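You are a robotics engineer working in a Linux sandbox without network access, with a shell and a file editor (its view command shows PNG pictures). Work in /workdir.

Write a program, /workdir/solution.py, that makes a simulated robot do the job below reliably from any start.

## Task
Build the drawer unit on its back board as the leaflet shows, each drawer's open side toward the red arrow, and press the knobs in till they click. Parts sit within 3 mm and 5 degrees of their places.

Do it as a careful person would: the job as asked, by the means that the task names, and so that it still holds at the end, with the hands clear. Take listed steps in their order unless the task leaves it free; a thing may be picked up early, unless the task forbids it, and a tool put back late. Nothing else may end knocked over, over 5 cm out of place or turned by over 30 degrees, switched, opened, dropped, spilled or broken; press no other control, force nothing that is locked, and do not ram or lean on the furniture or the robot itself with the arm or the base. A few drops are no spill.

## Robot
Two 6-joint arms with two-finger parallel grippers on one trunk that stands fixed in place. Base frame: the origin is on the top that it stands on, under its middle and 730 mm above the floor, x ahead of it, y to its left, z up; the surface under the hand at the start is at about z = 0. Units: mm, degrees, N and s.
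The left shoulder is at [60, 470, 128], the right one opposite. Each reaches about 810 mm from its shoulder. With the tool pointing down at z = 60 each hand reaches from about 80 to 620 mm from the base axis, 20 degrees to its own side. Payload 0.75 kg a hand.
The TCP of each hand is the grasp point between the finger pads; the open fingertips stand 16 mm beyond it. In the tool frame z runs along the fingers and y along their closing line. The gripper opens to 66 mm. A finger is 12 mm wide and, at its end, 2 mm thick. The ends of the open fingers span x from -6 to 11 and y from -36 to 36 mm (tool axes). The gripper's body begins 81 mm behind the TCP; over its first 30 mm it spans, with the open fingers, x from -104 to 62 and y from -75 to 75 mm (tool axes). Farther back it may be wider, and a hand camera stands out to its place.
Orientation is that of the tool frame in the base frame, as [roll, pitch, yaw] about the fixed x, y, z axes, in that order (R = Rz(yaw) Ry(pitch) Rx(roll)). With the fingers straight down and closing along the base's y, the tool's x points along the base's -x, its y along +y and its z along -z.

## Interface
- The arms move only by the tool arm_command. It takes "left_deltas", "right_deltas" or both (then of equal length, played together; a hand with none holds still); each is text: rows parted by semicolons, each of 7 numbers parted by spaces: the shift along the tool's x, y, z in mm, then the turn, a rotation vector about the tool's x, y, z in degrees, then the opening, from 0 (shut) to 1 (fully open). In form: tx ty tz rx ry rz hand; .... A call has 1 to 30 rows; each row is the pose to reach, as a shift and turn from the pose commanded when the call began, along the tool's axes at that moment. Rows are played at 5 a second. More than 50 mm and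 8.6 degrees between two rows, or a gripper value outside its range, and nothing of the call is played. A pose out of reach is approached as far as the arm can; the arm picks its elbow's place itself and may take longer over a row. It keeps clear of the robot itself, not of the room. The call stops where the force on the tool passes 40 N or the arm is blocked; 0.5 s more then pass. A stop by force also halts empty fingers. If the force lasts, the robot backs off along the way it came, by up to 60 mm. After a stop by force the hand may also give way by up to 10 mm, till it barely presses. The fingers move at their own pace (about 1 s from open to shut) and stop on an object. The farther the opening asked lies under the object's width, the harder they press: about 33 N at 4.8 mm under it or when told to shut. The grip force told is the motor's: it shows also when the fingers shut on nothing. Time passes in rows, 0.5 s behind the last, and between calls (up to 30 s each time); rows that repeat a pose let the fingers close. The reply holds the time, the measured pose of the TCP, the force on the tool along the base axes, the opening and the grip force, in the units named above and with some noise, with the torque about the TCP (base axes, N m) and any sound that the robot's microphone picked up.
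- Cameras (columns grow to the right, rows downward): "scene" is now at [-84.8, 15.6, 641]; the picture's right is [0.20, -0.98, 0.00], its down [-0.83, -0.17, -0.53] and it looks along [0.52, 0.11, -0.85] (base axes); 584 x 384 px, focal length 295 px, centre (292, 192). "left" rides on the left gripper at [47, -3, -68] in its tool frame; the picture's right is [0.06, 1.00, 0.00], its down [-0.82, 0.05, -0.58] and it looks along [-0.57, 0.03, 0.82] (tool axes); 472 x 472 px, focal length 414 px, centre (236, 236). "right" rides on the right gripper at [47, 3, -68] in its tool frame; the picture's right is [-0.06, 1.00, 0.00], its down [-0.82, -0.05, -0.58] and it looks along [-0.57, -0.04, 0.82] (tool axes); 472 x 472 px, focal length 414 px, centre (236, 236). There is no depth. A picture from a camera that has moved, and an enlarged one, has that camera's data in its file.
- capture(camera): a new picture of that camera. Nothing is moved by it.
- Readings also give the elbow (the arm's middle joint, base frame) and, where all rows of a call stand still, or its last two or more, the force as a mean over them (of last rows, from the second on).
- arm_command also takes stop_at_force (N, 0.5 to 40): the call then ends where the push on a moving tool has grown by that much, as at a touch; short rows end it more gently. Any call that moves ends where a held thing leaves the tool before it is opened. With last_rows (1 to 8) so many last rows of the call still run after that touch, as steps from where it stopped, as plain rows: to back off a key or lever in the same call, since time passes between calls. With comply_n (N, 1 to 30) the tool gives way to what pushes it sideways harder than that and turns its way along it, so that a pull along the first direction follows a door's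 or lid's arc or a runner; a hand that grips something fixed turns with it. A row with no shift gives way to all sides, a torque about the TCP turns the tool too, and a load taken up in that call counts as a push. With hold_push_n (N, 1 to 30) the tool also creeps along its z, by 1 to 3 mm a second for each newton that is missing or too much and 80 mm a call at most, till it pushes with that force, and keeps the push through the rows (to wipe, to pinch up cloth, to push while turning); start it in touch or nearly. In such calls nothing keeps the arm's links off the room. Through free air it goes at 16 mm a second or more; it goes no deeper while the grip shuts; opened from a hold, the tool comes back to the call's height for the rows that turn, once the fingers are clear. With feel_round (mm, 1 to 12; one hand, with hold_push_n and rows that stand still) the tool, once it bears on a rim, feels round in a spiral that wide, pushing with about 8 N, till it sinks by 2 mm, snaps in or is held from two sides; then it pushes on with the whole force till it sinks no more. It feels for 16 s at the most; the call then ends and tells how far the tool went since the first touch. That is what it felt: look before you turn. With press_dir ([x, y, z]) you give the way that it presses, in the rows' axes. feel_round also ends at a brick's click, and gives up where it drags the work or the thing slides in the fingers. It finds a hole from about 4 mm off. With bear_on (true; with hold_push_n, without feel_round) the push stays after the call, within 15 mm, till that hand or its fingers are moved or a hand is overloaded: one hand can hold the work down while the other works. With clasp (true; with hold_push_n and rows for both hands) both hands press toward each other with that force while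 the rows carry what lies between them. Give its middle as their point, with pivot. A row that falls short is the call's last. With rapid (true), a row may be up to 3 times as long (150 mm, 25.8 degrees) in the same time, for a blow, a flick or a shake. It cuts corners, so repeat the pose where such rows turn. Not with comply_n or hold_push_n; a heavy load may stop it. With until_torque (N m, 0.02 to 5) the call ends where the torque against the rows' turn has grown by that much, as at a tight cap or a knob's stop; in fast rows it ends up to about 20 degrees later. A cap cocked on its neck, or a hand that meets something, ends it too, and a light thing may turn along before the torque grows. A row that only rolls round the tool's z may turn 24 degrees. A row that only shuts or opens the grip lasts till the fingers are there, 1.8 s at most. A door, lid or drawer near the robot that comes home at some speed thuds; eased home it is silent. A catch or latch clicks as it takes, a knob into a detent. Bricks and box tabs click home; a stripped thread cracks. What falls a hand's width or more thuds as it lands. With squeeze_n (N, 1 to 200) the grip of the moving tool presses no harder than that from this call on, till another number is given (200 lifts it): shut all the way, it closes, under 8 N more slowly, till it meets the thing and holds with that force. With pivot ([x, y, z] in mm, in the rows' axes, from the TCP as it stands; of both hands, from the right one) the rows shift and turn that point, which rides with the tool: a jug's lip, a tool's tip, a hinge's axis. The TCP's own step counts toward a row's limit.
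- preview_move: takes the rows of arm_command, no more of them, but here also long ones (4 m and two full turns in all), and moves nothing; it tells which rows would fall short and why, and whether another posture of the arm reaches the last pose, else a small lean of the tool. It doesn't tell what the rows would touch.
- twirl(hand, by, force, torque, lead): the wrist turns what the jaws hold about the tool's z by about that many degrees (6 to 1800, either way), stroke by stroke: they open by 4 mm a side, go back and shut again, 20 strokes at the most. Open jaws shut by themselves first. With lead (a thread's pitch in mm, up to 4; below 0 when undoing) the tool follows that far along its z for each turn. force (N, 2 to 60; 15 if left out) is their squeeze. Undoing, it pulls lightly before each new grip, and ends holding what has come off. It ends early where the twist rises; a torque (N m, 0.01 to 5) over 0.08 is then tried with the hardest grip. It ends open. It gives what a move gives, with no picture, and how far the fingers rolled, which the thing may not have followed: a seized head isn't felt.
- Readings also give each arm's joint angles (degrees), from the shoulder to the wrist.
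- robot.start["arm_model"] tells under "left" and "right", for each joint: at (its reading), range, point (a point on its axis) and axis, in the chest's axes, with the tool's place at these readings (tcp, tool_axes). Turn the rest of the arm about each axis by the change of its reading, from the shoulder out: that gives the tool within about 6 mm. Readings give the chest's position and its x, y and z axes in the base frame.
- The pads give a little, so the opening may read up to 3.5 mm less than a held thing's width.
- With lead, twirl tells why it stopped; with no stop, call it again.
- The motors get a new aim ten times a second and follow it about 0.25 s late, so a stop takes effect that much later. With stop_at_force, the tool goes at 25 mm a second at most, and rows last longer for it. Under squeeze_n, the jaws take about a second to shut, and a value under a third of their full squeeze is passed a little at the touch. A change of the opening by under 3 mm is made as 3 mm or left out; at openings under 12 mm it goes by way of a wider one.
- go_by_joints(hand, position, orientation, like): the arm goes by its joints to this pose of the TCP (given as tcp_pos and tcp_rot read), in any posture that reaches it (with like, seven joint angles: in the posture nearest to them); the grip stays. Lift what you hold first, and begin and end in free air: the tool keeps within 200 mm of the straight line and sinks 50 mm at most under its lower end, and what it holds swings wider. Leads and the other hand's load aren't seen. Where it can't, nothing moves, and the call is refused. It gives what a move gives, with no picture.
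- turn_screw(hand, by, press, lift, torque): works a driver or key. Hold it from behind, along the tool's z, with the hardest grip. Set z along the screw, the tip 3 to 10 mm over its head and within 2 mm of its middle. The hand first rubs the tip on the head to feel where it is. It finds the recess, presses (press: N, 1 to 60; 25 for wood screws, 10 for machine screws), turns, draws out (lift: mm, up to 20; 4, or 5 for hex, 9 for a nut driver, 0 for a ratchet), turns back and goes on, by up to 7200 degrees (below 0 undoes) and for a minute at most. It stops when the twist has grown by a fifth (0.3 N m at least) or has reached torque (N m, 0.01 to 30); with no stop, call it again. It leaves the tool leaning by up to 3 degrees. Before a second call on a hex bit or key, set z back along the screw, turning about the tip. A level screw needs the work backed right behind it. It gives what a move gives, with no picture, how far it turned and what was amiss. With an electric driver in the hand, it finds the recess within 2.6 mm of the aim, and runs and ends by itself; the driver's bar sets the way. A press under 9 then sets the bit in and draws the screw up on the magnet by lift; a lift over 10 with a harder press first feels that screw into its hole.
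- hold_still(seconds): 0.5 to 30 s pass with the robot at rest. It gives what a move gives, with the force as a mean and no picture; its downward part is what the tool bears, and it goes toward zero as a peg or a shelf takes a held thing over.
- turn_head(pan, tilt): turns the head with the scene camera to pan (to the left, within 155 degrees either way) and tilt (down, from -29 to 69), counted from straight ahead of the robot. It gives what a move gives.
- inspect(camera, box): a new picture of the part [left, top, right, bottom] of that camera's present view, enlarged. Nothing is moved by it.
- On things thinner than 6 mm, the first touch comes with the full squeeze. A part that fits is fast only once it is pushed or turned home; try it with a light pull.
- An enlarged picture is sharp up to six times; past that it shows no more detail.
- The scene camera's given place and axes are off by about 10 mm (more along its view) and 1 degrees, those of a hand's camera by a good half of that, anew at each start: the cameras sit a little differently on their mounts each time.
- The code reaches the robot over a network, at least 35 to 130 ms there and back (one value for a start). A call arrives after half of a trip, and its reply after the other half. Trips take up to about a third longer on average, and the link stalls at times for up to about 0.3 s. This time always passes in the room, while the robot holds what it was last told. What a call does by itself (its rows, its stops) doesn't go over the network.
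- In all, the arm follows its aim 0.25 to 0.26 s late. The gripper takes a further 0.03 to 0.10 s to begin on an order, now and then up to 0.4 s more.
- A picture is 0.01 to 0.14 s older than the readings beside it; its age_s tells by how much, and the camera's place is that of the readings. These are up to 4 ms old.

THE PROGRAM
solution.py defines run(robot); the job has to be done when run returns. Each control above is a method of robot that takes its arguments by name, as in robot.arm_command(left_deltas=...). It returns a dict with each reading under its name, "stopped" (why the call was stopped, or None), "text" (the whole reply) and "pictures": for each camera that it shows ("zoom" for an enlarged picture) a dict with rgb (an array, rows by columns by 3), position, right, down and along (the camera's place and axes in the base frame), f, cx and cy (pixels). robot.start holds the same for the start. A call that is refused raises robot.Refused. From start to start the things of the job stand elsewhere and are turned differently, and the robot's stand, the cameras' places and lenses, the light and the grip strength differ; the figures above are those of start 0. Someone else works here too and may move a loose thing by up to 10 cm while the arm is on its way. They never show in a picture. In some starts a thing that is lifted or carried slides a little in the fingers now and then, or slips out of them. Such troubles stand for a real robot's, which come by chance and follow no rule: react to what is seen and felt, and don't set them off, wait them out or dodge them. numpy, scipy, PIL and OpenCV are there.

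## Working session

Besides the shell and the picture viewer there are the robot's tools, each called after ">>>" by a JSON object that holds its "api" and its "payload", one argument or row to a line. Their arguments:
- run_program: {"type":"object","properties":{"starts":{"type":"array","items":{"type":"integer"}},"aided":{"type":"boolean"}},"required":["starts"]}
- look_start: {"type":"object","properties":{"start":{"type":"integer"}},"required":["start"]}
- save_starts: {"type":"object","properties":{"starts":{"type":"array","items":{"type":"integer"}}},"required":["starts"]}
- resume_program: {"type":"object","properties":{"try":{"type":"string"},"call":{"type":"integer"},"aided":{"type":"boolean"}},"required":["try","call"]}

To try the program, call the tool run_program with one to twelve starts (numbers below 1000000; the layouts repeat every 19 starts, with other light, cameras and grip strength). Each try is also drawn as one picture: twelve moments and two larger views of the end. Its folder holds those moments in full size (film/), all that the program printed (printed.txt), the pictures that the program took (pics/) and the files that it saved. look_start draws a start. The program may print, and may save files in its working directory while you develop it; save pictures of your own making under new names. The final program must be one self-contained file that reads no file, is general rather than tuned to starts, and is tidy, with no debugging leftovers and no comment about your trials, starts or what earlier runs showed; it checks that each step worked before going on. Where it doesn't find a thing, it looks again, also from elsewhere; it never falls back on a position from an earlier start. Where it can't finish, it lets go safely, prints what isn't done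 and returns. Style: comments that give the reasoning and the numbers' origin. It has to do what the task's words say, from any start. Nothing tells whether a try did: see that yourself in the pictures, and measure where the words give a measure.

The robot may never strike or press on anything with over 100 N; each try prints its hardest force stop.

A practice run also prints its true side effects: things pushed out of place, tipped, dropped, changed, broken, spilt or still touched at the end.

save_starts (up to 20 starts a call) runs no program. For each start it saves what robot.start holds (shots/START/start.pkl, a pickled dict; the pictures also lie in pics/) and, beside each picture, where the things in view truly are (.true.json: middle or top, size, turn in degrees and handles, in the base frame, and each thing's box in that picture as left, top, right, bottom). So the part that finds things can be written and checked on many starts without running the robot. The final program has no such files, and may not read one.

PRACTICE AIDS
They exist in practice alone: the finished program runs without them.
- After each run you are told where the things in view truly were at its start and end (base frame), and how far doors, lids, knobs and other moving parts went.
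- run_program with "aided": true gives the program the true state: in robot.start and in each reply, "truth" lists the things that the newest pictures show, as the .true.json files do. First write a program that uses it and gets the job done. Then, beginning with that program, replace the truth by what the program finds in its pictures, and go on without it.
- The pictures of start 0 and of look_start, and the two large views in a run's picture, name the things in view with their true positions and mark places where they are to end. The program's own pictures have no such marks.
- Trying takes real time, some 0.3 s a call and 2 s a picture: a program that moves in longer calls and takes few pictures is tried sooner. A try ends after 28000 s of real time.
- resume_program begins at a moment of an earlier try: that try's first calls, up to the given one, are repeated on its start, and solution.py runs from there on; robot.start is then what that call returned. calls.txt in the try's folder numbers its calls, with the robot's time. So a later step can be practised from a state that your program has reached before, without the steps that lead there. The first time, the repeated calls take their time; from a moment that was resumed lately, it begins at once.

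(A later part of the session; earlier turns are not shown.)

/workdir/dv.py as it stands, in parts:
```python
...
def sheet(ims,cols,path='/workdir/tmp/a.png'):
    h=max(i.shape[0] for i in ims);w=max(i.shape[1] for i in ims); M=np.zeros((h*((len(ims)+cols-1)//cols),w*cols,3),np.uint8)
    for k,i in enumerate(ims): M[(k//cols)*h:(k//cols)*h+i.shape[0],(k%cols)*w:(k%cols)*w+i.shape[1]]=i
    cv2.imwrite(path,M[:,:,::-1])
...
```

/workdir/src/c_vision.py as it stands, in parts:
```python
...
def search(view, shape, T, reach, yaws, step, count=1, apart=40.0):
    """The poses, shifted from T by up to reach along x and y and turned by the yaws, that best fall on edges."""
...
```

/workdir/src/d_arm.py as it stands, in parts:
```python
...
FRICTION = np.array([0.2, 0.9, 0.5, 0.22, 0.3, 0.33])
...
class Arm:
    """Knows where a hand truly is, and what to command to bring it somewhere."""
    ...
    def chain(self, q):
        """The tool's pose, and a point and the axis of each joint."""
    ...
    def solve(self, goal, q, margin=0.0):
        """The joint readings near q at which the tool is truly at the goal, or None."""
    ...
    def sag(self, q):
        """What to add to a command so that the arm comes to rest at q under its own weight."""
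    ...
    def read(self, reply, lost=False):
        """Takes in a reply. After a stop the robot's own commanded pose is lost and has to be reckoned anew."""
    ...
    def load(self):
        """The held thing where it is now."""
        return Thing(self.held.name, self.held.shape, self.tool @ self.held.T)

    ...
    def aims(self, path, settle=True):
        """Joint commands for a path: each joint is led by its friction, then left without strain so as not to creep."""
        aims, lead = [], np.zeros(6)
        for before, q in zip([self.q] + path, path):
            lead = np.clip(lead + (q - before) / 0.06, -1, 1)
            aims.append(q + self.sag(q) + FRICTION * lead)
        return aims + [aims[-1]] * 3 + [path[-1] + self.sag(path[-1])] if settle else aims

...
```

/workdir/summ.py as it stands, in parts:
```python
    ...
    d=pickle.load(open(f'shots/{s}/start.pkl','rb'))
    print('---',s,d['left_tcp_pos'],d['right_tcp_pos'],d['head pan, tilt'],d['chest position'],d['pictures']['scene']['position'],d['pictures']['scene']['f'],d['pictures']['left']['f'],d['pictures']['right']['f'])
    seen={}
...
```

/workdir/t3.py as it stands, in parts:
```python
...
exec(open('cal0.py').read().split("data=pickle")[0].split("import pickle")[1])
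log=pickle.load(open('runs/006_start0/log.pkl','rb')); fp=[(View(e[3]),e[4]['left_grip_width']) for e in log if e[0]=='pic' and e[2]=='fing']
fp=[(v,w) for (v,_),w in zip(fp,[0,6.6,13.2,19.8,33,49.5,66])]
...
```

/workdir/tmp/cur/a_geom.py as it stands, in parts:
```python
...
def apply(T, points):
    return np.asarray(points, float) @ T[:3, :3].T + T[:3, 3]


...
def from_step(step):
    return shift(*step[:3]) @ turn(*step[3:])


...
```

```bash
cd /workdir && for s in 2 5 14 15; do echo "== 019 $s"; awk '/^plan cross/{p=1} /^plan long/{exit} p{print}' runs/019_start$s/notes.txt | grep -E "^(insert|  off|  FAULT|  lean|TROUBLE)" | cut -c1-100; done; echo; awk '/^plan cross/{p=1} p{print; n++} n>60{exit}' runs/020_start22/notes.txt | cut -c1-200 | sed -n '8,36p'
```

```text
== 019 2
insert cross board [(0, 0), (0, 0)] t 171.00
  off [  1.65  -0.26  81.38 -12.51  -0.04   0.32]
  off [ 0.46  0.42 71.79  0.34 -0.46  0.22]
  off [ 0.39  0.86 38.2  -0.04 -0.15  0.04]
  off [ 0.15  0.46  0.02  0.19  0.19 -0.12]
  lean [-0.11] [183] [200]
  lean [-0.01] [323] [349]
insert cross board [(0, 0), (0, 0)] t 220.20
  off [ -0.5    0.32  84.24 -12.5    2.05   0.08]
  off [ 0.18 -0.07 69.57 -0.4   0.01  0.24]
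  off [ 0.43 -1.08 38.7  -0.46 -0.39 -0.11]
  off [ 1.17 -0.04  0.2   0.14 -0.59 -0.07]
  lean [0.34] [71] [74]
  lean [0.1] [232] [265]
== 019 5
insert cross board [(0, 0), (0, 0)] t 215.40
  off [  2.05   0.62  83.84 -12.66   0.88   0.16]
  off [ 2.04  0.21 70.13 -0.12 -1.14  0.17]
  off [ 4.11  1.13 37.65  0.14 -0.22  0.01]
  off [ 0.22 -0.76 -0.73 -0.53  0.1   0.08]
  lean [0.18] [205] [206]
  lean [0.25] [191] [198]
insert cross board [(0, 0), (0, 0)] t 261.80
  off [ -4.31   5.32  79.55 -11.08   3.83   0.38]
  FAULT 0 1.30
insert cross board [(0, 0), (0, 0)] t 279.50
  off [  1.19   0.16  81.63 -11.75   0.68   0.04]
  off [-2.17  0.38 73.48 -0.21  1.08  0.11]
  off [-3.47  0.86 38.11  0.08  0.32 -0.04]
  off [ 0.17 -0.7   0.09 -0.69 -0.42 -0.04]
  lean [0.] [0] [0]
  lean [0.24] [194] [197]
== 019 14
insert cross board [(0, 0), (0, 0)] t 204.90
  off [  1.52  -0.27  82.6  -12.32   0.91   0.32]
  off [ 4.63  0.92 69.75  0.69 -2.63  0.37]
  FAULT 1 -1.35
insert cross board [(0, 0), (0, 0)] t 240.80
  off [  0.61  -0.85  82.78 -12.27   1.49   0.49]
  off [-1.44 -1.09 72.06 -0.38  0.34  0.31]
  off [-1.04 -0.7  37.16 -0.14 -0.61  0.14]
  off [ 0.7   0.37 -0.89  0.36 -0.35  0.19]
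  lean [-0.22] [118] [119]
  lean [-0.35] [168] [199]
insert cross board [(0, 0), (0, 0)] t 294.40
  off [ -0.68  -0.47  80.47 -12.36   0.42   0.49]
  off [-1.2   0.34 74.08 -0.23 -0.38  0.22]
  off [-1.78 -0.04 37.94 -0.47  0.03 -0.18]
  off [-1.63 -0.9   1.31 -0.58  0.06 -0.25]
  lean [0.05] [60] [74]
  lean [0.04] [187] [196]
== 019 15
insert cross board [(0, 0), (0, 0)] t 194.40
  off [ -4.03   4.16  79.9  -11.3    2.89   0.91]
  FAULT 0 1.30
insert cross board [(0, 0), (0, 0)] t 215.80
  off [  2.51   0.09  79.62 -12.05  -1.65   0.03]
  off [ 0.43  0.24 71.56  0.02 -1.1   0.25]
  off [-0.75  0.17 38.17  0.2  -0.1  -0.16]
  off [-0.65 -0.31  0.04  0.07 -0.17  0.12]
  lean [0.17] [217] [252]
  lean [0.08] [328] [346]
insert cross board [(0, 0), (0, 0)] t 259.60
  off [ -1.33  -0.14  84.48 -12.3    2.52   0.36]
  off [ 1.07 -0.48 68.4  -0.71 -0.61 -0.06]
  off [ 1.27 -1.03 37.85 -0.54  0.08  0.02]
  off [-1.2  -0.57  0.71 -0.01  0.79  0.46]
  lean [0.26] [70] [87]
  lean [0.07] [225] [237]

  measure ['cross board'] [160 318] [180 323] [ 0.02  0.64  0.23 -0.2  -0.06 -0.02  0.25 -0.02 -0.51 -1.21  0.17  0.04] 40
  measure ['cross board'] [160 316] [177 325] [ 0.21  0.53 -0.08 -0.18  0.18 -0.04 -0.1  -0.03 -2.73 -1.25  2.86  0.03] 35
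  measure ['cross board'] [161 317] [184 324] [-0.17  0.73  0.5  -0.23 -0.3   0.01  0.36 -0.01  1.74 -1.15 -2.54  0.04] 34
  measure ['cross board'] [ 95 224] [164 334] [-0.22 -0.33 -0.16 -0.38  0.45 -0.94  1.99 -0.3  -1.72 -0.95  1.45 -0.53] -17
insert cross board [(0, 0), (0, 0)] t 139.30
  measure ['unit', 'cross board'] [  87 1028  165  302] [  92 1137  173  304] [-0.19  0.25 -0.11  0.05  0.08  0.03  0.22  0.05 -0.11 -0.07  0.05  0.06  0.05 -0.06  0.  ] 149
  measure ['unit', 'cross board'] [  88 1028  165  303] [  93 1137  173  305] [-0.19  0.26 -0.11  0.05  0.08  0.03  0.22  0.05 -0.11 -0.07  0.05  0.05  0.06 -0.05  0.  ] 149
  measure ['unit', 'cross board'] [  89 1056  168  305] [  90 1175  174  308] [ 0.15 -0.01 -0.31  0.03  0.19  0.09 -0.03  0.05  0.   -0.04  0.01  0.04  0.02 -0.09 -0.03] 153
  measure ['unit', 'cross board'] [  89 1058  168  305] [  90 1176  174  308] [ 0.15 -0.01 -0.31  0.03  0.19  0.09 -0.03  0.05  0.   -0.04  0.01  0.04  0.02 -0.09 -0.03] 154
  played [  0.43   0.52  80.48 -11.68   2.29   0.19] [ 11.  -11.7   2. ]
  measure ['unit', 'cross board'] [ 89 937 152 249] [ 102 1192  160  250] [-0.66  0.32 -0.43 -0.03 -0.07  0.06 -0.24 -0.09  0.11  0.09  0.01  0.05  1.15 -2.78  0.33] 97
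  measure ['unit', 'cross board'] [ 90 937 155 198] [ 101 1193  164  252] [-0.61  0.17 -0.12 -0.1  -0.11 -0.04 -0.24 -0.11  0.11 -0.05  0.79  0.32 -0.79 -2.88  0.22] 83
  off [  4.65   0.16  80.48 -12.89  -0.63   0.08]
  played [ 1.68 -0.24 70.24  0.25 -0.73  0.03] [ 1.6 -1.6  3.9]
  measure ['unit', 'cross board'] [247 887 162 335] [ 291 1127  171  343] [-0.04 -0.17  0.45  0.05 -0.09 -0.12 -0.17 -0.09  0.02 -0.   -0.03 -0.    0.11 -0.62  0.16] 118
  measure ['unit', 'cross board'] [247 885 163 334] [ 291 1127  171  341] [-0.04 -0.26  0.5   0.02 -0.1  -0.14 -0.17 -0.09  0.02 -0.01 -0.03  0.03  0.12 -0.62  0.16] 118
  off [ 2.89 -0.1  69.63 -0.04 -1.48 -0.03]
  measure ['cross board'] [159 478] [167 479] [-0.39  0.23  0.37  0.1  -0.    0.04  0.04  0.01 -0.1  -0.13 -0.   -0.04] 57
  measure ['cross board'] [159 478] [167 479] [-0.39  0.23  0.37  0.11 -0.    0.04  0.04  0.01 -0.1  -0.13 -0.   -0.04] 57
  measure ['cross board'] [159 478] [167 479] [-0.39  0.23  0.37  0.1  -0.    0.04  0.04  0.01 -0.1  -0.13 -0.01 -0.04] 57
  measure ['cross board'] [156 478] [164 479] [-0.3   0.17  0.3   0.15  0.16  0.01 -0.05  0.04 -0.   -0.17  2.82 -0.03] 53
  measure ['cross board'] [160 478] [168 479] [-0.49  0.28  0.46  0.07 -0.17  0.07  0.14 -0.02 -0.21 -0.08 -2.82 -0.05] 52
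  measure ['cross board'] [124 302] [168 470] [-0.1   0.08  0.4   0.04  0.16  0.08  0.6  -0.09 -0.34 -0.01 -0.18 -0.04] -17
insert cross board [(0, 0), (0, 0)] t 166.30
  measure ['unit', 'cross board'] [  99 1040  154  299] [ 105 1139  160  300] [-0.31  0.1  -0.01  0.06  0.14  0.03  0.18  0.07 -0.03 -0.06  0.02  0.05 -0.02 -0.08 -0.04] 157
  measure ['unit', 'cross board'] [  99 1040  154  299] [ 105 1139  160  300] [-0.31  0.1  -0.01  0.06  0.14  0.03  0.18  0.07 -0.03 -0.06  0.02  0.05 -0.02 -0.08 -0.04] 157
  measure ['unit', 'cross board'] [ 120 1078  154  302] [ 123 1188  162  305] [-0.18  0.06 -0.1  -0.15  0.04  0.11 -0.04 -0.07 -0.01  0.01 -0.02  0.02  0.05  0.06 -0.07] 160
  measure ['unit', 'cross board'] [ 120 1076  156  305] [ 123 1187  162  308] [-0.17  0.06 -0.1  -0.15  0.03  0.1  -0.04 -0.07 -0.01 -0.01 -0.03  0.03  0.06  0.05 -0.08] 159
  played [ -0.32   1.77  82.67 -11.69   2.52   0.64] [ 8.  -9.3  0. ]
```

```bash
cd /workdir && cat sn.py; cat dv.py | head -70; cat ck.py; sed -n '78,100p' runs/020_start22/calls.txt | cut -c1-100; ls runs/020_start22/pics | sed -n '60,75p'
```

```text
import sys,re,glob
# nt.py run start from to [kinds]: compact notes
f=glob.glob('runs/%03d_start%s/notes.txt'%(int(sys.argv[1]),sys.argv[2]))[0]
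L=open(f).read().split('\n'); a=sys.argv[3] if len(sys.argv)>3 else ''; b=sys.argv[4] if len(sys.argv)>4 and sys.argv[4] else 'Traceback'
keep=sys.argv[5].split(',') if len(sys.argv)>5 else None
on=False
for l in L:
    if a in l: on=True
    if on and b in l: break
    if not on or (keep and not any(l.strip().startswith(k) for k in keep)): continue
    if l.strip().startswith('measure') and not (keep and 'measure' in keep and 'X' in keep):
        m=re.findall(r'\[([^\]]*)\]',l); h=list(map(int,m[1].split())); e=list(map(int,m[2].split()))
        l='  m '+' '.join('%d/%d'%p for p in zip(h,e))+(' |'+' '.join(m[3].split()[-6:]) if len(m)>3 else '')
    l=re.sub(r'(-?\d+\.\d)\d',r'\1',re.sub(r'(?<=\S) +',' ',l)).replace('array','').replace('[ ','[').replace(' ]',']')
    print(l[:170])
# offline helpers
import glob,pickle,json,sys,time
for f in sorted(glob.glob('/workdir/src/[a-y]_*.py')): exec(compile(open(f).read(),f,'exec'))
np.set_printoptions(suppress=True,linewidth=170,precision=2)
def loadpic(f):
    f=f[:-4] if f.endswith('.png') else f
    j=json.load(open(f+'.json')); j['rgb']=cv2.imread(f+'.png')[:,:,::-1].copy(); return j
def overlay(view,items,scale=2,others=(),cam=None):
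    im=cv2.resize(view.rgb.astype(np.uint8),None,fx=scale,fy=scale,interpolation=cv2.INTER_CUBIC)
    cam=view.T if cam is None else cam
    for k,t in enumerate(items):
        p,a=visible_edges(view,cam,t.shape,t.T,[o for o in [*items,*others] if o is not t],2)
        for u in view.pixels(apply(inv(cam)@t.T,p))*scale:
            cv2.circle(im,(int((u[0]-.5)*16),int((u[1]-.5)*16)),10,[(255,0,0),(0,255,255),(0,80,255),(255,0,255)][k%4],-1,cv2.LINE_AA,4)
    return im
def sheet(ims,cols,path='/workdir/tmp/a.png'):
    h=max(i.shape[0] for i in ims);w=max(i.shape[1] for i in ims); M=np.zeros((h*((len(ims)+cols-1)//cols),w*cols,3),np.uint8)
    for k,i in enumerate(ims): M[(k//cols)*h:(k//cols)*h+i.shape[0],(k%cols)*w:(k%cols)*w+i.shape[1]]=i
    cv2.imwrite(path,M[:,:,::-1])
class Replay:
    """Gives back the replies of a run, whatever is asked."""
    class Refused(Exception): pass
    def __init__(s,folder):
        s.folder=folder; s.log=pickle.load(open(folder+'/calls.pkl','rb')); s.k=0
        n=int(folder.rstrip('/').split('start')[-1])
        if os.path.exists(folder+'/start.pkl'): s.start=pickle.load(open(folder+'/start.pkl','rb'))
        else: s.start=pickle.load(open(f'/workdir/shots/{n}/start.pkl','rb'))
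        s.files=sorted(f for f in glob.glob(folder+'/pics/*.png') if '/000_' not in f); s.p=0
    def __getattr__(s,name):
        def g(**k):
            n,nm,kk,r=s.log[s.k]; s.k+=1; assert nm==name,(n,nm,name)
            r=dict(r)
            if name in('capture','inspect'):
                r['pictures']={kk['camera'] if name=='capture' else 'zoom':loadpic(s.files[s.p])}; s.p+=1
            return r
        return g
import os
def note(*a):
    print(*[('%.2f' % x if isinstance(x, float) else x) for x in a])
from dv import *
_n=note
exec(open('/workdir/devrec.py').read().split("def run(robot)")[0])
note=_n
def load(run,name):
    f=[f for f in glob.glob(run+'/ck_*_%s.pkl'%name)][0]
    r=Replay(run); r.t=0
    job=restore(r,f); r.k=[i for i,c in enumerate(r.log) if c[0]>r.n][0] if r.log[-1][0]>r.n else len(r.log)
    r.p=sum(c[1] in('capture','inspect') for c in r.log[:r.k])
    return job
def replay(run,ck,step,maxn=999):
    """Replays a step; gives the list of (call, views, things) for each measure."""
    job=load(run,ck); out=[]; views=[]
    hv,sv,me=job.hand_view,job.scene_view,job.measure
    job.hand_view=lambda a:(views.append(hv(a)),views[-1])[1]
    job.scene_view=lambda *a,**k:(views.append(sv(*a,**k)),views[-1])[1]
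    def measure(arm,loose=(),**k):
        views.clear(); r=me(arm,loose,**k); views[0].T=arm.tool@arm.mount
        out.append((job.robot.log[job.robot.k-1][0],list(views),[Thing(t.name,t.shape,t.T) for t,_ in loose]+([arm.load] if arm.held else []),arm.blinds))
        if len(out)>=maxn: raise KeyboardInterrupt
        return r
    job.measure=measure; job.robot.n=0
    try: job.do(STEPS[step])
    except (KeyboardInterrupt,Trouble,AssertionError,IndexError) as e: print(repr(e))
    return job,out
def show(items,cols=3,size=620):
    ims=[]
    for v,things,blinds in items:
        ims.append(overlay(v,things,size/max(v.size),blinds))
    sheet(ims,cols)
def quiet():
    global note
    note=lambda *a:None
import dv
def quiet(): dv.note=lambda *a:None
78 132.0 s arm_command
79 132.0 s capture
80 134.2 s arm_command
81 136.0 s arm_command
82 137.2 s arm_command
83 139.3 s arm_command
84 139.4 s capture
85 139.4 s inspect
86 145.8 s arm_command
87 151.2 s arm_command
88 151.2 s capture
89 151.2 s inspect
90 153.3 s arm_command
91 153.4 s capture
92 153.4 s inspect
93 156.7 s arm_command
94 156.8 s capture
95 156.8 s inspect
96 162.7 s arm_command
97 162.7 s capture
98 162.8 s inspect
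99 164.6 s arm_command
100 166.3 s arm_command
058_zoom.png
061_left.json
061_left.png
062_zoom.json
062_zoom.png
065_left.json
065_left.png
066_zoom.json
066_zoom.png
067_zoom.json
067_zoom.png
070_left.json
070_left.png
076_left.json
076_left.png
077_zoom.json
```

```bash
cd /workdir && python3 sn.py 20 22 'plan cross' 'TROUBLE' insert,off,played,FAULT,lean | cut -c1-90; python3 - <<'EOF'
from dv import *
import re
fs=sorted(glob.glob('runs/020_start22/pics/*_zoom.png'))
ims=[]
for n in (92,95,106,109,124,168):
    f=min(fs,key=lambda f:abs(int(re.search(r'(\d+)_zoom',f).group(1))-n)); im=cv2.imread(f)[:,:,::-1]; s=500/max(im.shape[:2]); im=cv2.resize(im,None,fx=s,fy=s,interpolation=cv2.INTER_AREA); im=np.ascontiguousarray(im)
    cv2.putText(im,f[-12:-9],(5,20),0,0.7,(255,0,0),2); ims.append(im)
sheet(ims,3)
EOF
```

```text
insert cross board [(0, 0), (0, 0)] t 139.3
  played [0.4 0.5 80.4 -11.6 2.2 0.1] [11. -11.7 2.]
  off [4.6 0.1 80.4 -12.8 -0.6 0.0]
  played [1.6 -0.2 70.2 0.2 -0.7 0.0] [1.6 -1.6 3.9]
  off [2.8 -0.1 69.6 -0.0 -1.4 -0.0]
insert cross board [(0, 0), (0, 0)] t 166.3
  played [-0.3 1.7 82.6 -11.6 2.5 0.6] [8. -9.3 0.]
  off [4.3 2.4 82.2 -11.7 -1.1 0.4]
  FAULT 0 -1.3
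insert cross board [(0, 0), (0, 0)] t 178.3
  played [4.5 5.0 77.6 -11.2 -4.4 -0.8] [6.7 -9.1 2.3]
  off [5.7 5.4 77.4 -11.3 -4.4 -0.7]
  FAULT 0 1.3
insert cross board [(0, 0), (0, 0)] t 190.4
  played [1.8 0.3 82.1 -11.7 -3.8 -0.3] [5.7 -3.7 0.7]
  off [-0.4 0.3 81.8 -12.1 -0.4 0.0]
  played [1.7 0.4 69.6 0.1 -0.4 -0.2] [8.6 -10.5 1.]
  off [3.3 0.4 69.2 -0.3 -1.2 -0.5]
insert cross board [(0, 0), (0, 0)] t 208.4
  played [1.0 0.7 80.8 -11.8 2.2 0.1] [11.1 -9.9 1.4]
  off [3.8 1.2 80.6 -11.8 0.0 -0.7]
  played [2.5 0.3 69. 0.2 -0.8 -0.1] [-0.3 -0.4 2.5]
  off [3.7 0.3 68.0 0.0 -1.4 -0.]
insert cross board [(0, 0), (0, 0)] t 224.2
  played [1.5 -0.0 79.7 -11.7 2.0 0.2] [9.7 -7.4 -1.6]
  off [5.8 0.2 79.9 -11.7 -1.5 0.1]
  played [3.0 0.8 68.8 0.2 -0.9 -0.1] [0.2 -1.9 2.9]
  off [4.7 0.7 68.1 0.1 -1.8 -0.3]
```

View /workdir/tmp/a.png

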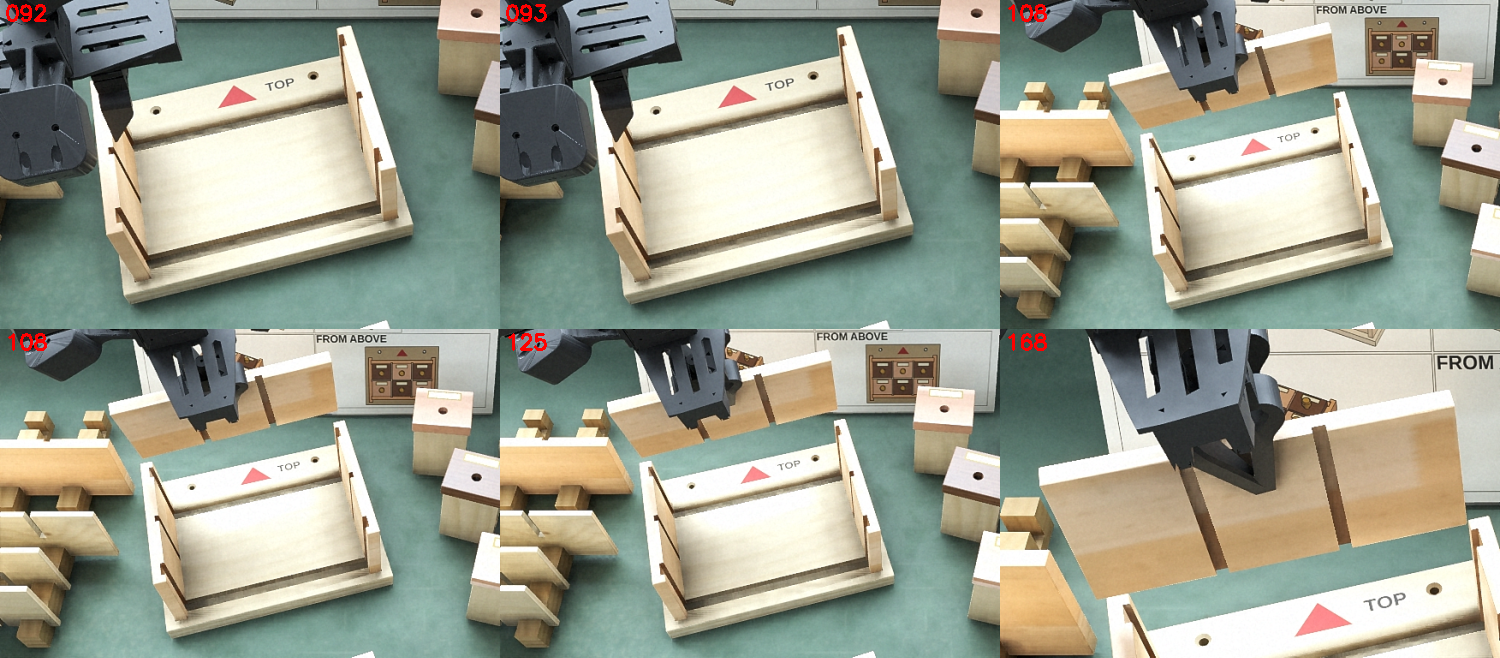

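```bash
cd /workdir && cat > fr.py <<'EOF'
from dv import *
def data(folder,side):
    log=pickle.load(open(folder+'/calls.pkl','rb')); start=pickle.load(open(folder+'/start.pkl','rb'))
    arm=Arm(side,start); out=[]
    for n,name,k,r in log:
        if name!='arm_command': continue
        q0=arm.q.copy(); aims=None
        if side+'_deltas' in k:
            rows=np.array([list(map(float,x.split())) for x in k[side+'_deltas'].split(';')]); aims=[]; q=arm.aim; lim=arm.limits; arm.limits=lim+[-50,50]
            for row in rows:
                q=arm.solve(arm.command@from_step(row[:6]),q); aims.append(q)
                if q is None: break
            arm.limits=lim
            arm.command=arm.command@from_step(rows[-1,:6]); arm.aim=q if q is not None else arm.aim
        cut=bool(r['stopped'] or 'out of reach' in r['text'])
        arm.read(r,lost=cut and aims is not None)
        if aims is not None and not cut and aims[-1] is not None:
            out.append(dict(n=n,q0=q0,aims=np.array(aims),q=arm.q.copy(),sag=arm.sag(arm.q),sags=np.array([arm.sag(a) for a in aims]),open=arm.opening,force=arm.force,z=arm.reading[2,3]))
    return arm,out
if __name__=='__main__':
    D={}
    for f in sorted(glob.glob('runs/019_*')+glob.glob('runs/020_*')):
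        for side in ('left','right'): D[f,side]=data(f,side)
    pickle.dump(D,open('tmp/fr.pkl','wb'))
EOF
time python3 fr.py && python3 - <<'EOF'
from dv import *
import __main__; __main__.Arm=Arm
D=pickle.load(open('tmp/fr.pkl','rb'))
# lag = (aim - sag - q) * direction, for calls whose last rows held lead and where the joint moved well, empty-handed or not
for (f,side),(arm,out) in D.items():
    if len(out)<25: continue
    s=''
    for j in range(6):
        up,dn=[],[]
        for c in out:
            a=c['aims'][:,j]-c['sags'][:,j]
            if len(a)<6 or not np.allclose(c['aims'][-2],c['aims'][-4],atol=1e-2) or np.allclose(c['aims'][-1],c['aims'][-2],atol=1e-2): continue
            lead=a[-2]-a[-1]
            if abs(lead)<0.95*FRICTION[j]: continue
            (up if lead>0 else dn).append(a[-2]-c['q'][j])
        if len(up)>2 and len(dn)>2: s+=' | %.2f %+.2f (%.2f)'%((np.median(up)-np.median(dn))/2,(np.median(up)+np.median(dn))/2,(np.std(up)+np.std(dn))/2)
        else: s+=' |        -         '
    print(f[5:].ljust(12),side[0],s)
EOF
```

```text
019_start14  l  | 0.15 +0.05 (0.14) | 0.91 -0.11 (0.22) | 0.45 -0.11 (0.27) | 0.15 -0.04 (0.10) | 0.23 +0.01 (0.18) | 0.23 +0.02 (0.20)
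019_start15  l  | 0.19 +0.05 (0.11) | 1.01 -0.31 (0.27) | 0.44 +0.02 (0.21) | 0.13 -0.06 (0.11) | 0.20 -0.05 (0.15) | 0.20 +0.06 (0.16)
019_start15  r  | 0.13 +0.05 (0.08) | 0.93 -0.25 (0.20) | 0.46 +0.02 (0.21) | 0.14 -0.08 (0.15) | 0.24 -0.06 (0.19) | 0.24 +0.02 (0.18)
019_start2   l  | 0.18 +0.02 (0.11) | 0.93 -0.24 (0.21) | 0.47 -0.08 (0.16) | 0.16 -0.06 (0.17) | 0.23 -0.00 (0.17) | 0.21 -0.05 (0.24)
019_start2   r  | 0.14 +0.05 (0.13) | 1.04 -0.27 (0.23) | 0.46 -0.03 (0.17) | 0.14 +0.06 (0.16) | 0.23 -0.00 (0.16) | 0.35 +0.00 (0.21)
019_start5   l  | 0.14 -0.06 (0.16) | 0.90 -0.18 (0.31) | 0.39 -0.08 (0.35) | 0.13 -0.03 (0.13) | 0.26 +0.09 (0.26) | 0.28 -0.08 (0.24)
019_start5   r  | 0.17 +0.08 (0.14) | 1.04 -0.22 (0.53) | 0.45 +0.22 (0.45) | 0.21 -0.15 (0.25) | 0.27 -0.17 (0.28) | 0.22 +0.06 (0.16)
020_start20  l  | 0.13 +0.00 (0.11) | 0.80 -0.29 (0.19) | 0.44 -0.12 (0.17) | 0.16 -0.02 (0.10) | 0.22 -0.03 (0.15) | 0.20 -0.03 (0.14)
020_start22  l  | 0.17 -0.01 (0.13) | 0.90 -0.42 (0.24) | 0.40 -0.11 (0.24) | 0.19 -0.01 (0.14) | 0.26 +0.04 (0.20) | 0.25 -0.03 (0.20)
020_start24  l  | 0.15 -0.02 (0.11) | 0.79 -0.27 (0.17) | 0.43 -0.03 (0.22) | 0.17 -0.01 (0.13) | 0.25 -0.02 (0.15) | 0.24 -0.01 (0.18)
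020_start26  l  | 0.17 +0.03 (0.15) | 0.78 -0.25 (0.23) | 0.40 -0.13 (0.29) | 0.17 -0.04 (0.11) | 0.21 -0.05 (0.22) | 0.17 +0.01 (0.19)
020_start33  l  | 0.13 -0.00 (0.11) | 0.92 -0.26 (0.24) | 0.39 -0.03 (0.29) | 0.17 -0.00 (0.14) | 0.22 +0.03 (0.19) | 0.18 -0.03 (0.20)
020_start33  r  | 0.12 -0.02 (0.16) | 1.07 -0.17 (0.27) | 0.47 -0.02 (0.25) | 0.21 +0.01 (0.23) | 0.25 +0.02 (0.21) | 0.19 +0.04 (0.23)
020_start37  l  | 0.18 +0.02 (0.22) | 0.73 -0.31 (0.20) | 0.54 -0.12 (0.26) | 0.17 -0.02 (0.14) | 0.16 -0.03 (0.21) | 0.28 -0.03 (0.26)
real	0m25.152s
user	0m25.236s
sys	0m0.075s
```

```bash
cd /workdir && cat > fr2.py <<'EOF'
from dv import *
import __main__; __main__.Arm=Arm
D=pickle.load(open('tmp/fr.pkl','rb'))
def torques(arm,q):
    T,p,axes=arm.chain(q)
    middles=[p[1]+0.7*(p[2]-p[1]),(p[2]+p[3])/2,(p[3]+p[4])/2,p[4],apply(T,[-10,0,-115]),apply(T,[0,0,30])]
    first=[1,2,3,4,5,5]
    return np.array([[axes[j]@np.cross(m-p[j],[0,0,-1])/1000*(j<=f) for m,f in zip(middles,first)] for j in range(6)])
R=[]
for (f,side),(arm,out) in D.items():
    for c in out:
        A=c['aims']
        if len(A)<6 or not np.allclose(A[-2],A[-4],atol=1e-2) or np.allclose(A[-1],A[-2],atol=1e-2): continue
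        w=c['open']; load=0.8*(9<w<13)+0.3*(4<w<7)+0.7*(48<w<52 or 58<w<61.5)+0.3*(15<w<19)
        R.append(dict(f=f,side=side,n=c['n'],lead=(A[-2]-A[-1])/FRICTION,lag=A[-2]-c['q'],tq=torques(arm,c['q']),load=load,sag=c['sag'],move=c['q']-c['q0'],v=A[-5]-A[-6],v2=A[-6]-A[-7] if len(A)>6 else A[-5]-A[-6],rows=len(A),q=c['q']))
pickle.dump(R,open('tmp/fr2.pkl','wb'))
W=np.array([7.7,3.1,4.0,1.1,5.9,0])
for j in range(6):
    S=[r for r in R if abs(r['lead'][j])>0.95]
    y=np.array([r['lag'][j] for r in S]); s=np.sign([r['lead'][j] for r in S]); tau=np.array([r['tq'][j]@W for r in S]); ld=np.array([r['tq'][j,5]*r['load'] for r in S])
    v=np.array([r['v'][j] for r in S]); mv=np.array([r['move'][j] for r in S])
    old=y-np.array([r['sag'][j] for r in S])-s*FRICTION[j]
    def fit(X,name):
        X=np.array(X).T; w=np.ones(len(y))
        for _ in range(8):
            b=np.linalg.lstsq(X*w[:,None],y*w,rcond=None)[0]; e=y-X@b; w=1/np.sqrt(1+(e/(2*1.48*np.median(abs(e))))**2)
        print('  ',name,'mad %.3f rms %.3f'%(1.48*np.median(abs(e)),e.std()),np.round(b,3).tolist()); return e
    print('joint',j,len(S),'old mad %.3f rms %.3f'%(1.48*np.median(abs(old)),np.sqrt((old**2).mean())))
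    fit([s,tau,ld],'s tau load')
    fit([s,tau,ld,s*abs(tau),1+0*s],'+s|tau|,1')
    fit([s,tau,ld,s*abs(tau),1+0*s,np.clip(v,-3,3),np.clip(mv,-3,3)],'+v,move')
EOF
python3 fr2.py
```

```text
joint 0 820 old mad 0.136 rms 0.148
   s tau load mad 0.124 rms 0.144 [0.157, 0.0, 0.0]
   +s|tau|,1 mad 0.122 rms 0.144 [0.157, 0.0, 0.0, 0.0, 0.006]
   +v,move mad 0.117 rms 0.140 [0.122, 0.0, 0.0, 0.0, 0.007, 0.028, 0.005]
joint 1 912 old mad 0.404 rms 0.367
   s tau load mad 0.232 rms 0.258 [0.899, -0.213, -0.387]
   +s|tau|,1 mad 0.193 rms 0.220 [0.51, -0.179, -0.448, 0.08, -0.203]
   +v,move mad 0.194 rms 0.217 [0.427, -0.18, -0.42, 0.084, -0.191, 0.024, 0.017]
joint 2 918 old mad 0.254 rms 0.285
   s tau load mad 0.226 rms 0.268 [0.434, -0.108, -0.366]
   +s|tau|,1 mad 0.222 rms 0.268 [0.58, -0.131, -0.341, -0.044, 0.072]
   +v,move mad 0.221 rms 0.265 [0.408, -0.123, -0.344, -0.031, 0.046, 0.021, 0.039]
joint 3 789 old mad 0.145 rms 0.160
   s tau load mad 0.130 rms 0.146 [0.152, -0.678, -1.573]
   +s|tau|,1 mad 0.132 rms 0.145 [0.138, -0.645, -1.544, 0.236, -0.017]
   +v,move mad 0.128 rms 0.144 [0.122, -0.59, -1.484, 0.232, -0.017, 0.028, 0.003]
joint 4 912 old mad 0.208 rms 0.210
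   s tau load mad 0.197 rms 0.199 [0.234, -0.316, -0.405]
   +s|tau|,1 mad 0.192 rms 0.199 [0.227, -0.246, -0.382, 0.059, -0.018]
   +v,move mad 0.191 rms 0.197 [0.187, -0.273, -0.219, 0.039, -0.025, 0.021, 0.004]
joint 5 856 old mad 0.239 rms 0.232
   s tau load mad 0.184 rms 0.211 [0.227, -2.112, 408.343]
   +s|tau|,1 mad 0.188 rms 0.211 [0.215, -2.853, 741.723, 2.317, -0.004]
   +v,move mad 0.183 rms 0.209 [0.237, -2.863, 739.297, 3.604, -0.005, 0.032, -0.032]
```

```bash
cd /workdir && cat >> fr2.py <<'EOF'
print()
for j in range(6):
    S=[r for r in R if abs(r['lead'][j])>0.95]
    y=np.array([r['lag'][j] for r in S]); s=np.sign([r['lead'][j] for r in S]); tau=np.array([r['tq'][j]@W for r in S]); ld=np.array([r['tq'][j,5]*r['load'] for r in S])
    X=np.array([s,tau,ld*(j<5),s*abs(tau),1+0*s]).T; e=y-X@np.linalg.lstsq(X,y,rcond=None)[0]
    same=[];opp=[];near=[]
    for a in range(len(S)-1):
        b=a+1
        if S[a]['f']==S[b]['f'] and S[a]['side']==S[b]['side'] and S[b]['n']-S[a]['n']<5: (same if s[a]==s[b] else opp).append((e[a],e[b]))
    # same joint angle anywhere in the run
    for a in range(len(S)):
        for b in range(a+1,min(len(S),a+80)):
            if S[a]['f']==S[b]['f'] and S[a]['side']==S[b]['side'] and s[a]==s[b] and abs(S[a]['q']-S[b]['q']).max()<0.7: near.append((e[a],e[b]))
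    print(j,'same dir %.2f (%d) opposite %.2f (%d) same pose %.2f (%d) diff rms %.2f'%(np.corrcoef(np.array(same).T)[0,1],len(same),np.corrcoef(np.array(opp).T)[0,1],len(opp),np.corrcoef(np.array(near).T)[0,1],len(near),np.diff(near).std()))
EOF
python3 fr2.py | tail -6
```

```text
0 same dir 0.08 (176) opposite 0.03 (279) same pose 0.20 (261) diff rms 0.20
1 same dir 0.29 (278) opposite 0.09 (309) same pose 0.26 (240) diff rms 0.23
2 same dir 0.10 (230) opposite 0.22 (368) same pose 0.14 (230) diff rms 0.28
3 same dir 0.15 (193) opposite 0.07 (255) same pose 0.30 (228) diff rms 0.16
4 same dir 0.12 (261) opposite 0.10 (329) same pose -0.01 (252) diff rms 0.26
5 same dir 0.04 (169) opposite 0.03 (349) same pose 0.23 (259) diff rms 0.25
```

```bash
cd /workdir && echo 33; python3 sn.py 20 33 'call 140' 'plan long' insert,off,FAULT,lean | cut -c1-70 | awk '{printf "%s%s", ($1=="insert"?"\n":" |"), $0}' | sed 's/insert cross board \[[^]]*\]//; s/  */ /g' | cut -c1-330; echo; echo 24;  python3 sn.py 20 24 'plan cross' 'TROUBLE' insert,off,FAULT,lean | cut -c1-70 | awk '{printf "%s%s", ($1=="insert"?"\n":" |"), $0}' | sed 's/insert cross board \[[^]]*\]//; s/  */ /g' | cut -c1-330; echo; echo 20;  python3 sn.py 20 20 'plan cross' 'TROUBLE' insert,off,FAULT,lean | cut -c1-70 | awk '{printf "%s%s", ($1=="insert"?"\n":" |"), $0}' | sed 's/insert cross board \[[^]]*\]//; s/  */ /g' | cut -c1-330
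```

```text
33

 t 234.7 | off [-1.6 -1.2 82.6 -11.8 1.6 0.6] | off [-0.2 -1.0 73.0 0.2 -0.4 0.] | lean [1.4] [84] [93] | lean [0.9] [180] [192]
 t 263.5 | off [-1.3 -1.1 81.4 -11.9 1.5 0.7] | off [1.9 0.0 75.2 0.4 -1.0 -0.2] | lean [2.6] [97] [106] | lean [-0.0] [180] [192]
 t 294.3 | off [1.8 0.9 79.3 -11.1 -2.7 -1.1] | FAULT 0 1.3
 t 314.3 | off [-1.8 -0.0 81.8 -11.6 0.0 -0.0] | off [-0.6 -0.0 75.2 0.4 1.3 -0.0] | lean [0.4] [93] [107] | lean [0.0] [178] [187] | off [-1.5 0.2 64.6 0.5 0.1 -0.3] | lean [-0.1] [78] [93] | lean [2.5] [188] [196]
 t 357.0 | off [-1.4 -0.7 82.4 -11.4 1.5 0.9] | off [1.6 -0.3 73.0 0.5 -1.1 0.2] | lean [2.8] [99] [114] | lean [-0.0] [181] [193]
 t 385.4 | off [0.4 -1.2 77.0 -11.9 1.1 0.4] | off [0.7 0.1 69.7 0.9 -0.5 -0.2] | lean [1.5] [113] [121] | lean [-0.1] [176] [191] | off [0.6 -0.2 51.7 0.1 0.5 -0.1] | lean [2.3] [90] [98] | lean [-0.0] [180] [195]
 t 426.1 | off [-0.7 -1.0 80.0 -11.5 1.4 0.6] | off [0.8 0.4 71.0 0.6 -0.1 -0.1] | lean [2.2] [136] [147] | lean [-0.1] [175] [192]
 t 454.5 | off [-0.1 -0.9 81.8 -11.7 1.0 0.7] | off [0.0 -0.6 75.1 0.2 -0.1 -0.1] | lean [1.6] [162] [169] | lean [-0.1] [178] [193] | off [3.6 0.0 52.8 0.5 -1.2 0.2]
 t 486.7 | off [-0.7 -0.1 79.2 -11.6 0.8 -0.2] | off [0.4 0.5 74.1 0.5 -0.1 -0.2] | lean [-0.1] [162] [174] | lean [0.0] [169] [190] | off [0.0 0.5 52.0 0.0 0.4 -0.1] | lean [-0.3] [97] [111] | lean [0.1] [172] [193] | off [-1.2 0.2 21.7 0.2 1.0 0.0] | lean [-0.0] [81] [91] | lean [0.1] [178] [193] | off [0. -0.4 1.0 0.2 -0.6 0.

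24

 t 168.4 | off [1.7 0.1 84.6 -12.6 1.5 0.2] | off [2.8 -0.2 72.3 -0.4 -0.7 0.2]
 t 205.0 | off [3.3 0.3 84.0 -12.6 0.2 0.2] | FAULT 0 -1.3
 t 246.1 | off [4.4 3.1 82.9 -12.1 -3.8 -0.5] | FAULT 0 1.3
 t 287.1 | off [4.9 2.0 82.3 -12.1 -3.9 -0.5] | off [9.7 0.9 72.9 -0.0 -6.1 -0.1] | FAULT 1 0.8
 t 334.4 | off [3.6 -0.7 82.0 -12.8 -0.2 0.5] | off [3.2 -0.7 70.8 -0.1 -0.5 0.3]
 t 382.1 | off [3.5 -0.1 82.9 -12.6 0.6 0.3] | off [2.0 -0.0 70.3 0.3 -1.4 0.1] | lean [-0.1] [245] [262] | lean [1.5] [176] [206] | off [4.0 -0.5 50.9 -0.4 -0.3 0.2]

20

 t 166.3 | off [-0.5 -0.8 83.6 -12.0 2.0 0.6] | off [-1.8 -1.1 74.9 -0.0 0.5 0.1] | lean [1.0] [158] [207] | lean [0.9] [23] [27] | off [-2.0 -0.8 53.1 0.3 -0.0 0.0] | lean [1.7] [163] [205] | lean [1.8] [8] [11] | off [-3.4 -0.5 20.2 0.8 1.1 -0.0]
 t 220.4 | off [-0.1 -0.1 82.1 -11.8 1.2 0.0] | off [-0.4 -0.7 72.7 0.1 -0.5 -0.0] | lean [6.2] [167] [204] | lean [0.2] [58] [63]
 t 253.5 | off [1.2 2.8 79.5 -11.1 -2.8 -0.7] | FAULT 0 1.3
 t 281.9 | off [0.5 3.1 79.7 -10.8 -2.8 -0.7] | FAULT 0 1.3
 t 318.0 | off [-3.1 3.5 79.6 -10.7 3.6 1.3] | FAULT 0 1.3
 t 344.9 | off [3.2 -0.4 80.6 -13.0 -0.5 0.3] | off [-0.3 -1.3 72.4 0.1 -1.1 0.4] | lean [6.1] [170] [203] | lean [0.0] [98] [100]
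```

```bash
cd /workdir && python3 sn.py 20 24 'plan cross' 'TROUBLE' insert,off,played,measure,X | cut -c1-150 | awk '/measure/{m=$0; next} {if (m!="" && $1!="played") {sub(/.*\] \[[0-9 ]*\] \[[0-9 ]*\]/,"   m",m); print m}; m=""; print}' | head -26; python3 sn.py 20 24 '' 'draw' calibration | tail -1
```

```text
   m [2.6 -1.3 0.1 -0.2 -0.3 0.2 0.5 -0.0 0.8 -0.2 -2.8 0.4] 10
insert cross board [(0, 0), (0, 0)] t 168.4
  played [-0.0 0.9 84.6 -12.0 2.5 0.4] [-3.4 13.3 -5.8]
   m [0.7 -0.4 0.2 -0.2 0.2 0.0 0.0 -0.1 0.1 0.0 -0.0 -0.0 0.8 -1.2 0.2] 98
  off [1.7 0.1 84.6 -12.6 1.5 0.2]
  played [0.9 -1.1 72.1 -0.3 -0.4 0.2] [0.6 0.1 4.5]
   m [-0.1 -0.1 0.2 -0.0 -0.3 -0.0 0.1 -0. 0.0 0.2 -0.0 -0.2 0.1 0.2 -0.0] 111
  off [2.8 -0.2 72.3 -0.4 -0.7 0.2]
   m [-0.6 -1.5 -0.1 0.1 0.2 0.0 0.1 -0.0 2.4 -0.1 3.0 -0.1] 43
insert cross board [(0, 0), (0, 0)] t 205.0
  played [0.1 0.2 83.7 -12.1 2.3 0.4] [-2.3 11.3 -3.6]
   m [0.7 -0.3 0.6 -0.0 0.5 -0.0 -0.1 -0.0 0. 0.0 -0.1 0.0 0.6 -2.6 0.5] 94
  off [3.3 0.3 84.0 -12.6 0.2 0.2]
   m [-0.4 -1.2 -0.2 0.0 0.3 0.0 1.8 -0.1 -2.0 -0.0 -0.3 -0.4] 41
insert cross board [(0, 0), (0, 0)] t 246.1
  played [3.5 2.3 82.9 -12.0 -3.7 -0.5] [-5.3 11.7 -6.]
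   m [0.4 -0.1 0.1 0.1 -0.0 -0.0 0.0 0.0 0. 0.0 0.0 -0.0 0. 0.0 0.0] 134
  off [4.4 3.1 82.9 -12.1 -3.8 -0.5]
   m [0.0 -0.8 -1.1 0.0 0.0 0.0 1.2 -0.1 0.7 0.2 0.3 -0.1] -17
insert cross board [(0, 0), (0, 0)] t 287.1
  played [3.6 1.6 82.3 -11.9 -3.9 -0.6] [-4.3 11.5 -4.8]
   m [0.4 0.0 0.3 -0.0 -0.0 -0.1 0.0 -0.0 -0. 0.0 -0.0 -0.0 0.2 0.0 0.0] 135
  off [4.9 2.0 82.3 -12.1 -3.9 -0.5]
  played [2.2 0.3 72.5 -0.1 -0.3 0.1] [6.8 -9.9 3.4]
   m [0.7 -0.2 -0.0 -0.0 -0.2 0.1 -0.1 0.0 -0.0 -0.2 -0.0 0.1 0.0 -5.4 0.1] 109
  off [9.7 0.9 72.9 -0.0 -6.1 -0.1]
```

```bash
cd /workdir && python3 - <<'EOF'
from dv import *
for s in (20,24):
    log=pickle.load(open(f'runs/020_start{s}/calls.pkl','rb'))
    for i,(n,name,k,r) in enumerate(log):
        if r.get('stopped'):
            for n,name,k,r in log[i-7:i+2]:
                if name=='arm_command':
                    rows=np.array([list(map(float,x.split())) for x in k['left_deltas'].split(';')]) if 'left_deltas' in k else None
                    print(s,n,r['t'],len(rows),rows[-1].round(),r['left_tcp_pos'],r['left_grip_width'],r.get('heard'),(r['stopped'] or '')[:60])
            print(log[i][3]['text'][:400].replace('\n',' | '))
EOF
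python3 sn.py 20 20 't 369.40' 'plan' insert,off,played,measure,X,TROUBLE | cut -c1-150 | head -16
```

```text
20 221 382.9 17 [ -30. -199.   30.   10.   -3.  102.    0.] [324.3, 262.2, 246.5] 0.0 None stopped in row 17 (left hand): the held thing left the tool;
20 222 388.0 22 [ 181.  -69.  -54.  -10.    3. -101.    0.] [295.2, 461.2, 264.2] 0.0 None 
t: 382.9 | left_tcp_pos: [324.3, 262.2, 246.5] | left_tcp_rot: [-176.0, 12.8, 78.8] | left_contact_force: [3.3, -0.3, 3.0] | left_torque: [0.06, 0.29, -0.12] | left_grip_width: 0.0 | left_finger_force: 22.0 | left_joint angles: [30.3, -5.2, 0.0, 93.6, 13.3, 91.3, -71.0] | left_elbow: [88.1, 454.1, 432.2] | right_tcp_pos: [308.4, -473.6, 260.6] | right_tcp_rot: [-178.6, 0.8, -177.5] | right_contact_force: [-0.7, 0.7, 0.
24 515 1060.8 5 [-2.  5. 14. -0.  0.  0.  0.] [259.7, 175.2, 201.8] 11.3 None 
24 518 1064.4 11 [-4. 15. 14.  0. -1.  1.  0.] [255.4, 167.9, 188.8] 11.3 None 
24 521 1066.3 2 [  0.  -6. -18.  -1.   1.  -1.   0.] [253.9, 167.9, 196.5] 11.3 None 
24 522 1072.3 24 [-71. -99. -82.  -1.  -8. -89.   0.] [210.0, 269.2, 290.8] 0.0 thud stopped in row 24 (left hand): the held thing left the tool;
24 523 1078.0 25 [ 210.  -48.   65.   14.    5. -122.    0.] [297.2, 475.4, 262.6] 0.0 None 
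t: 1072.3 | left_tcp_pos: [210.0, 269.2, 290.8] | left_tcp_rot: [173.5, -11.4, 57.0] | left_contact_force: [0.8, 0.4, 1.6] | left_torque: [0.03, 0.11, -0.05] | left_grip_width: 0.0 | left_finger_force: 19.0 | left_joint angles: [63.6, -20.2, 0.0, 99.6, -13.4, 100.5, -62.5] | left_elbow: [39.0, 513.0, 429.8] | right_tcp_pos: [294.4, -469.2, 259.3] | right_tcp_rot: [178.6, -1.0, 176.9] | right_contact_force: [0.0, -0.4, 
TROUBLE the cross board doesn't go in t 369.4 call 207
insert cross board [(0, 0), (0, 0)] t 374.6
TROUBLE the left arm stopped: stopped in row 17 (left hand): the held thing left the tool; the commanded pose is now the measured one t 382.9 call 221
```

View /workdir/runs/020_start20/film.png

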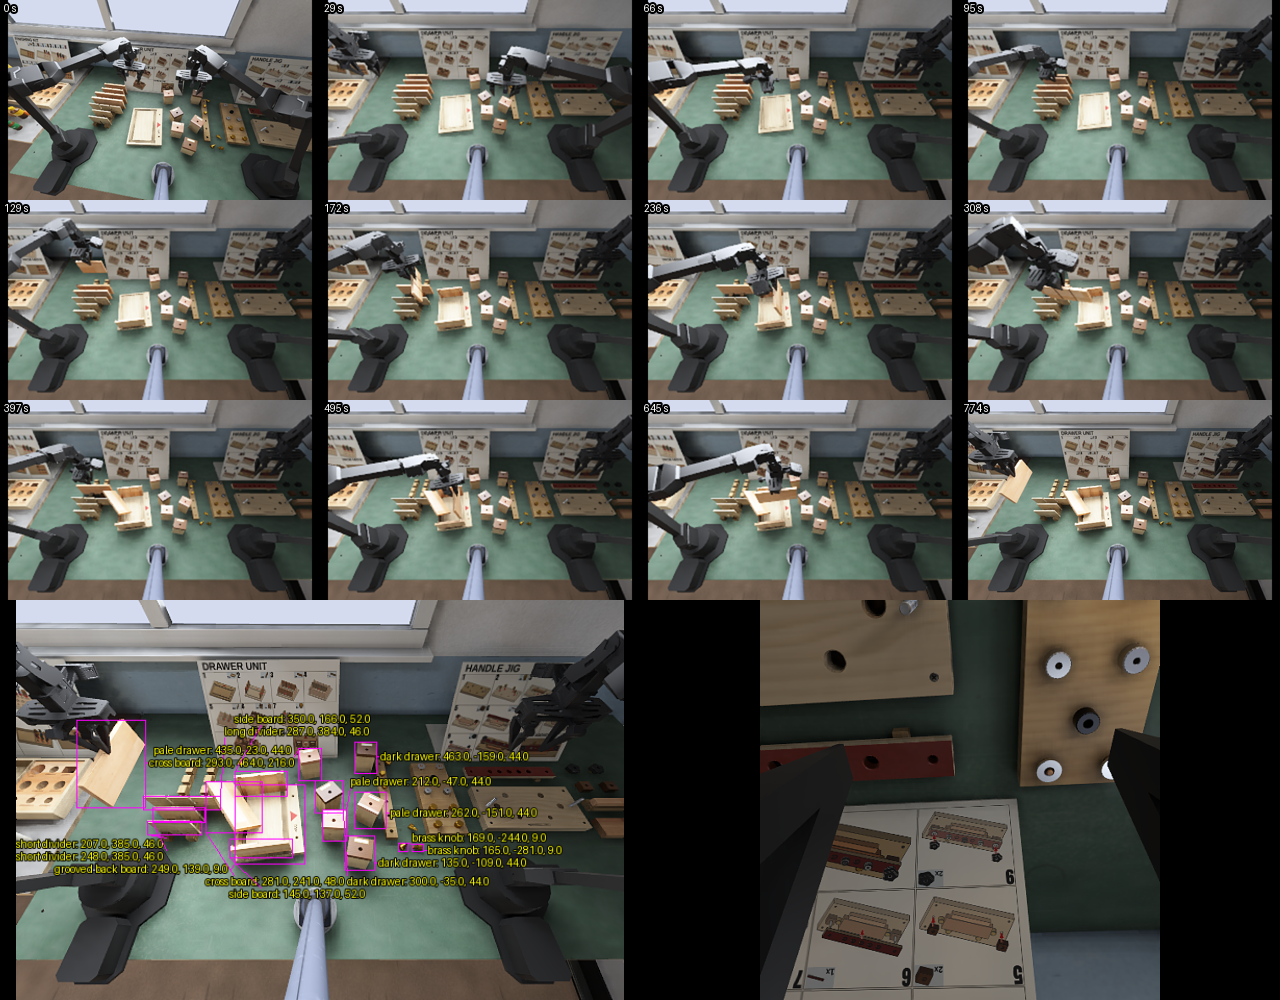

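```bash
cd /workdir && cat >> dv.py <<'EOF'
def pics_at(folder,calls,size=420,cols=4,kinds=('capture','inspect')):
    """A sheet of the last pictures taken at or before these calls."""
    log=pickle.load(open(folder+'/calls.pkl','rb')); files=sorted(f for f in glob.glob(folder+'/pics/*.png') if '/000_' not in f)
    taken=[(c[0],c[1],f) for c,f in zip([c for c in log if c[1] in('capture','inspect')],files)]; ims=[]
    for n in calls:
        for kind in kinds:
            m,_,f=[t for t in taken if t[0]<=n and t[1]==kind][-1]
            im=cv2.imread(f)[:,:,::-1]; s=size/max(im.shape[:2]); im=np.ascontiguousarray(cv2.resize(im,None,fx=s,fy=s,interpolation=cv2.INTER_AREA if s<1 else cv2.INTER_CUBIC))
            cv2.putText(im,'%s:%d'%(folder[-3:],m),(5,20),0,0.6,(255,0,0),2); ims.append(im)
    return ims
EOF
python3 - <<'EOF'
from dv import *
sheet(pics_at('runs/020_start20',[110,207],380)+pics_at('runs/020_start24',[110,521],380),4)
EOF
```

```text
(no output)
```

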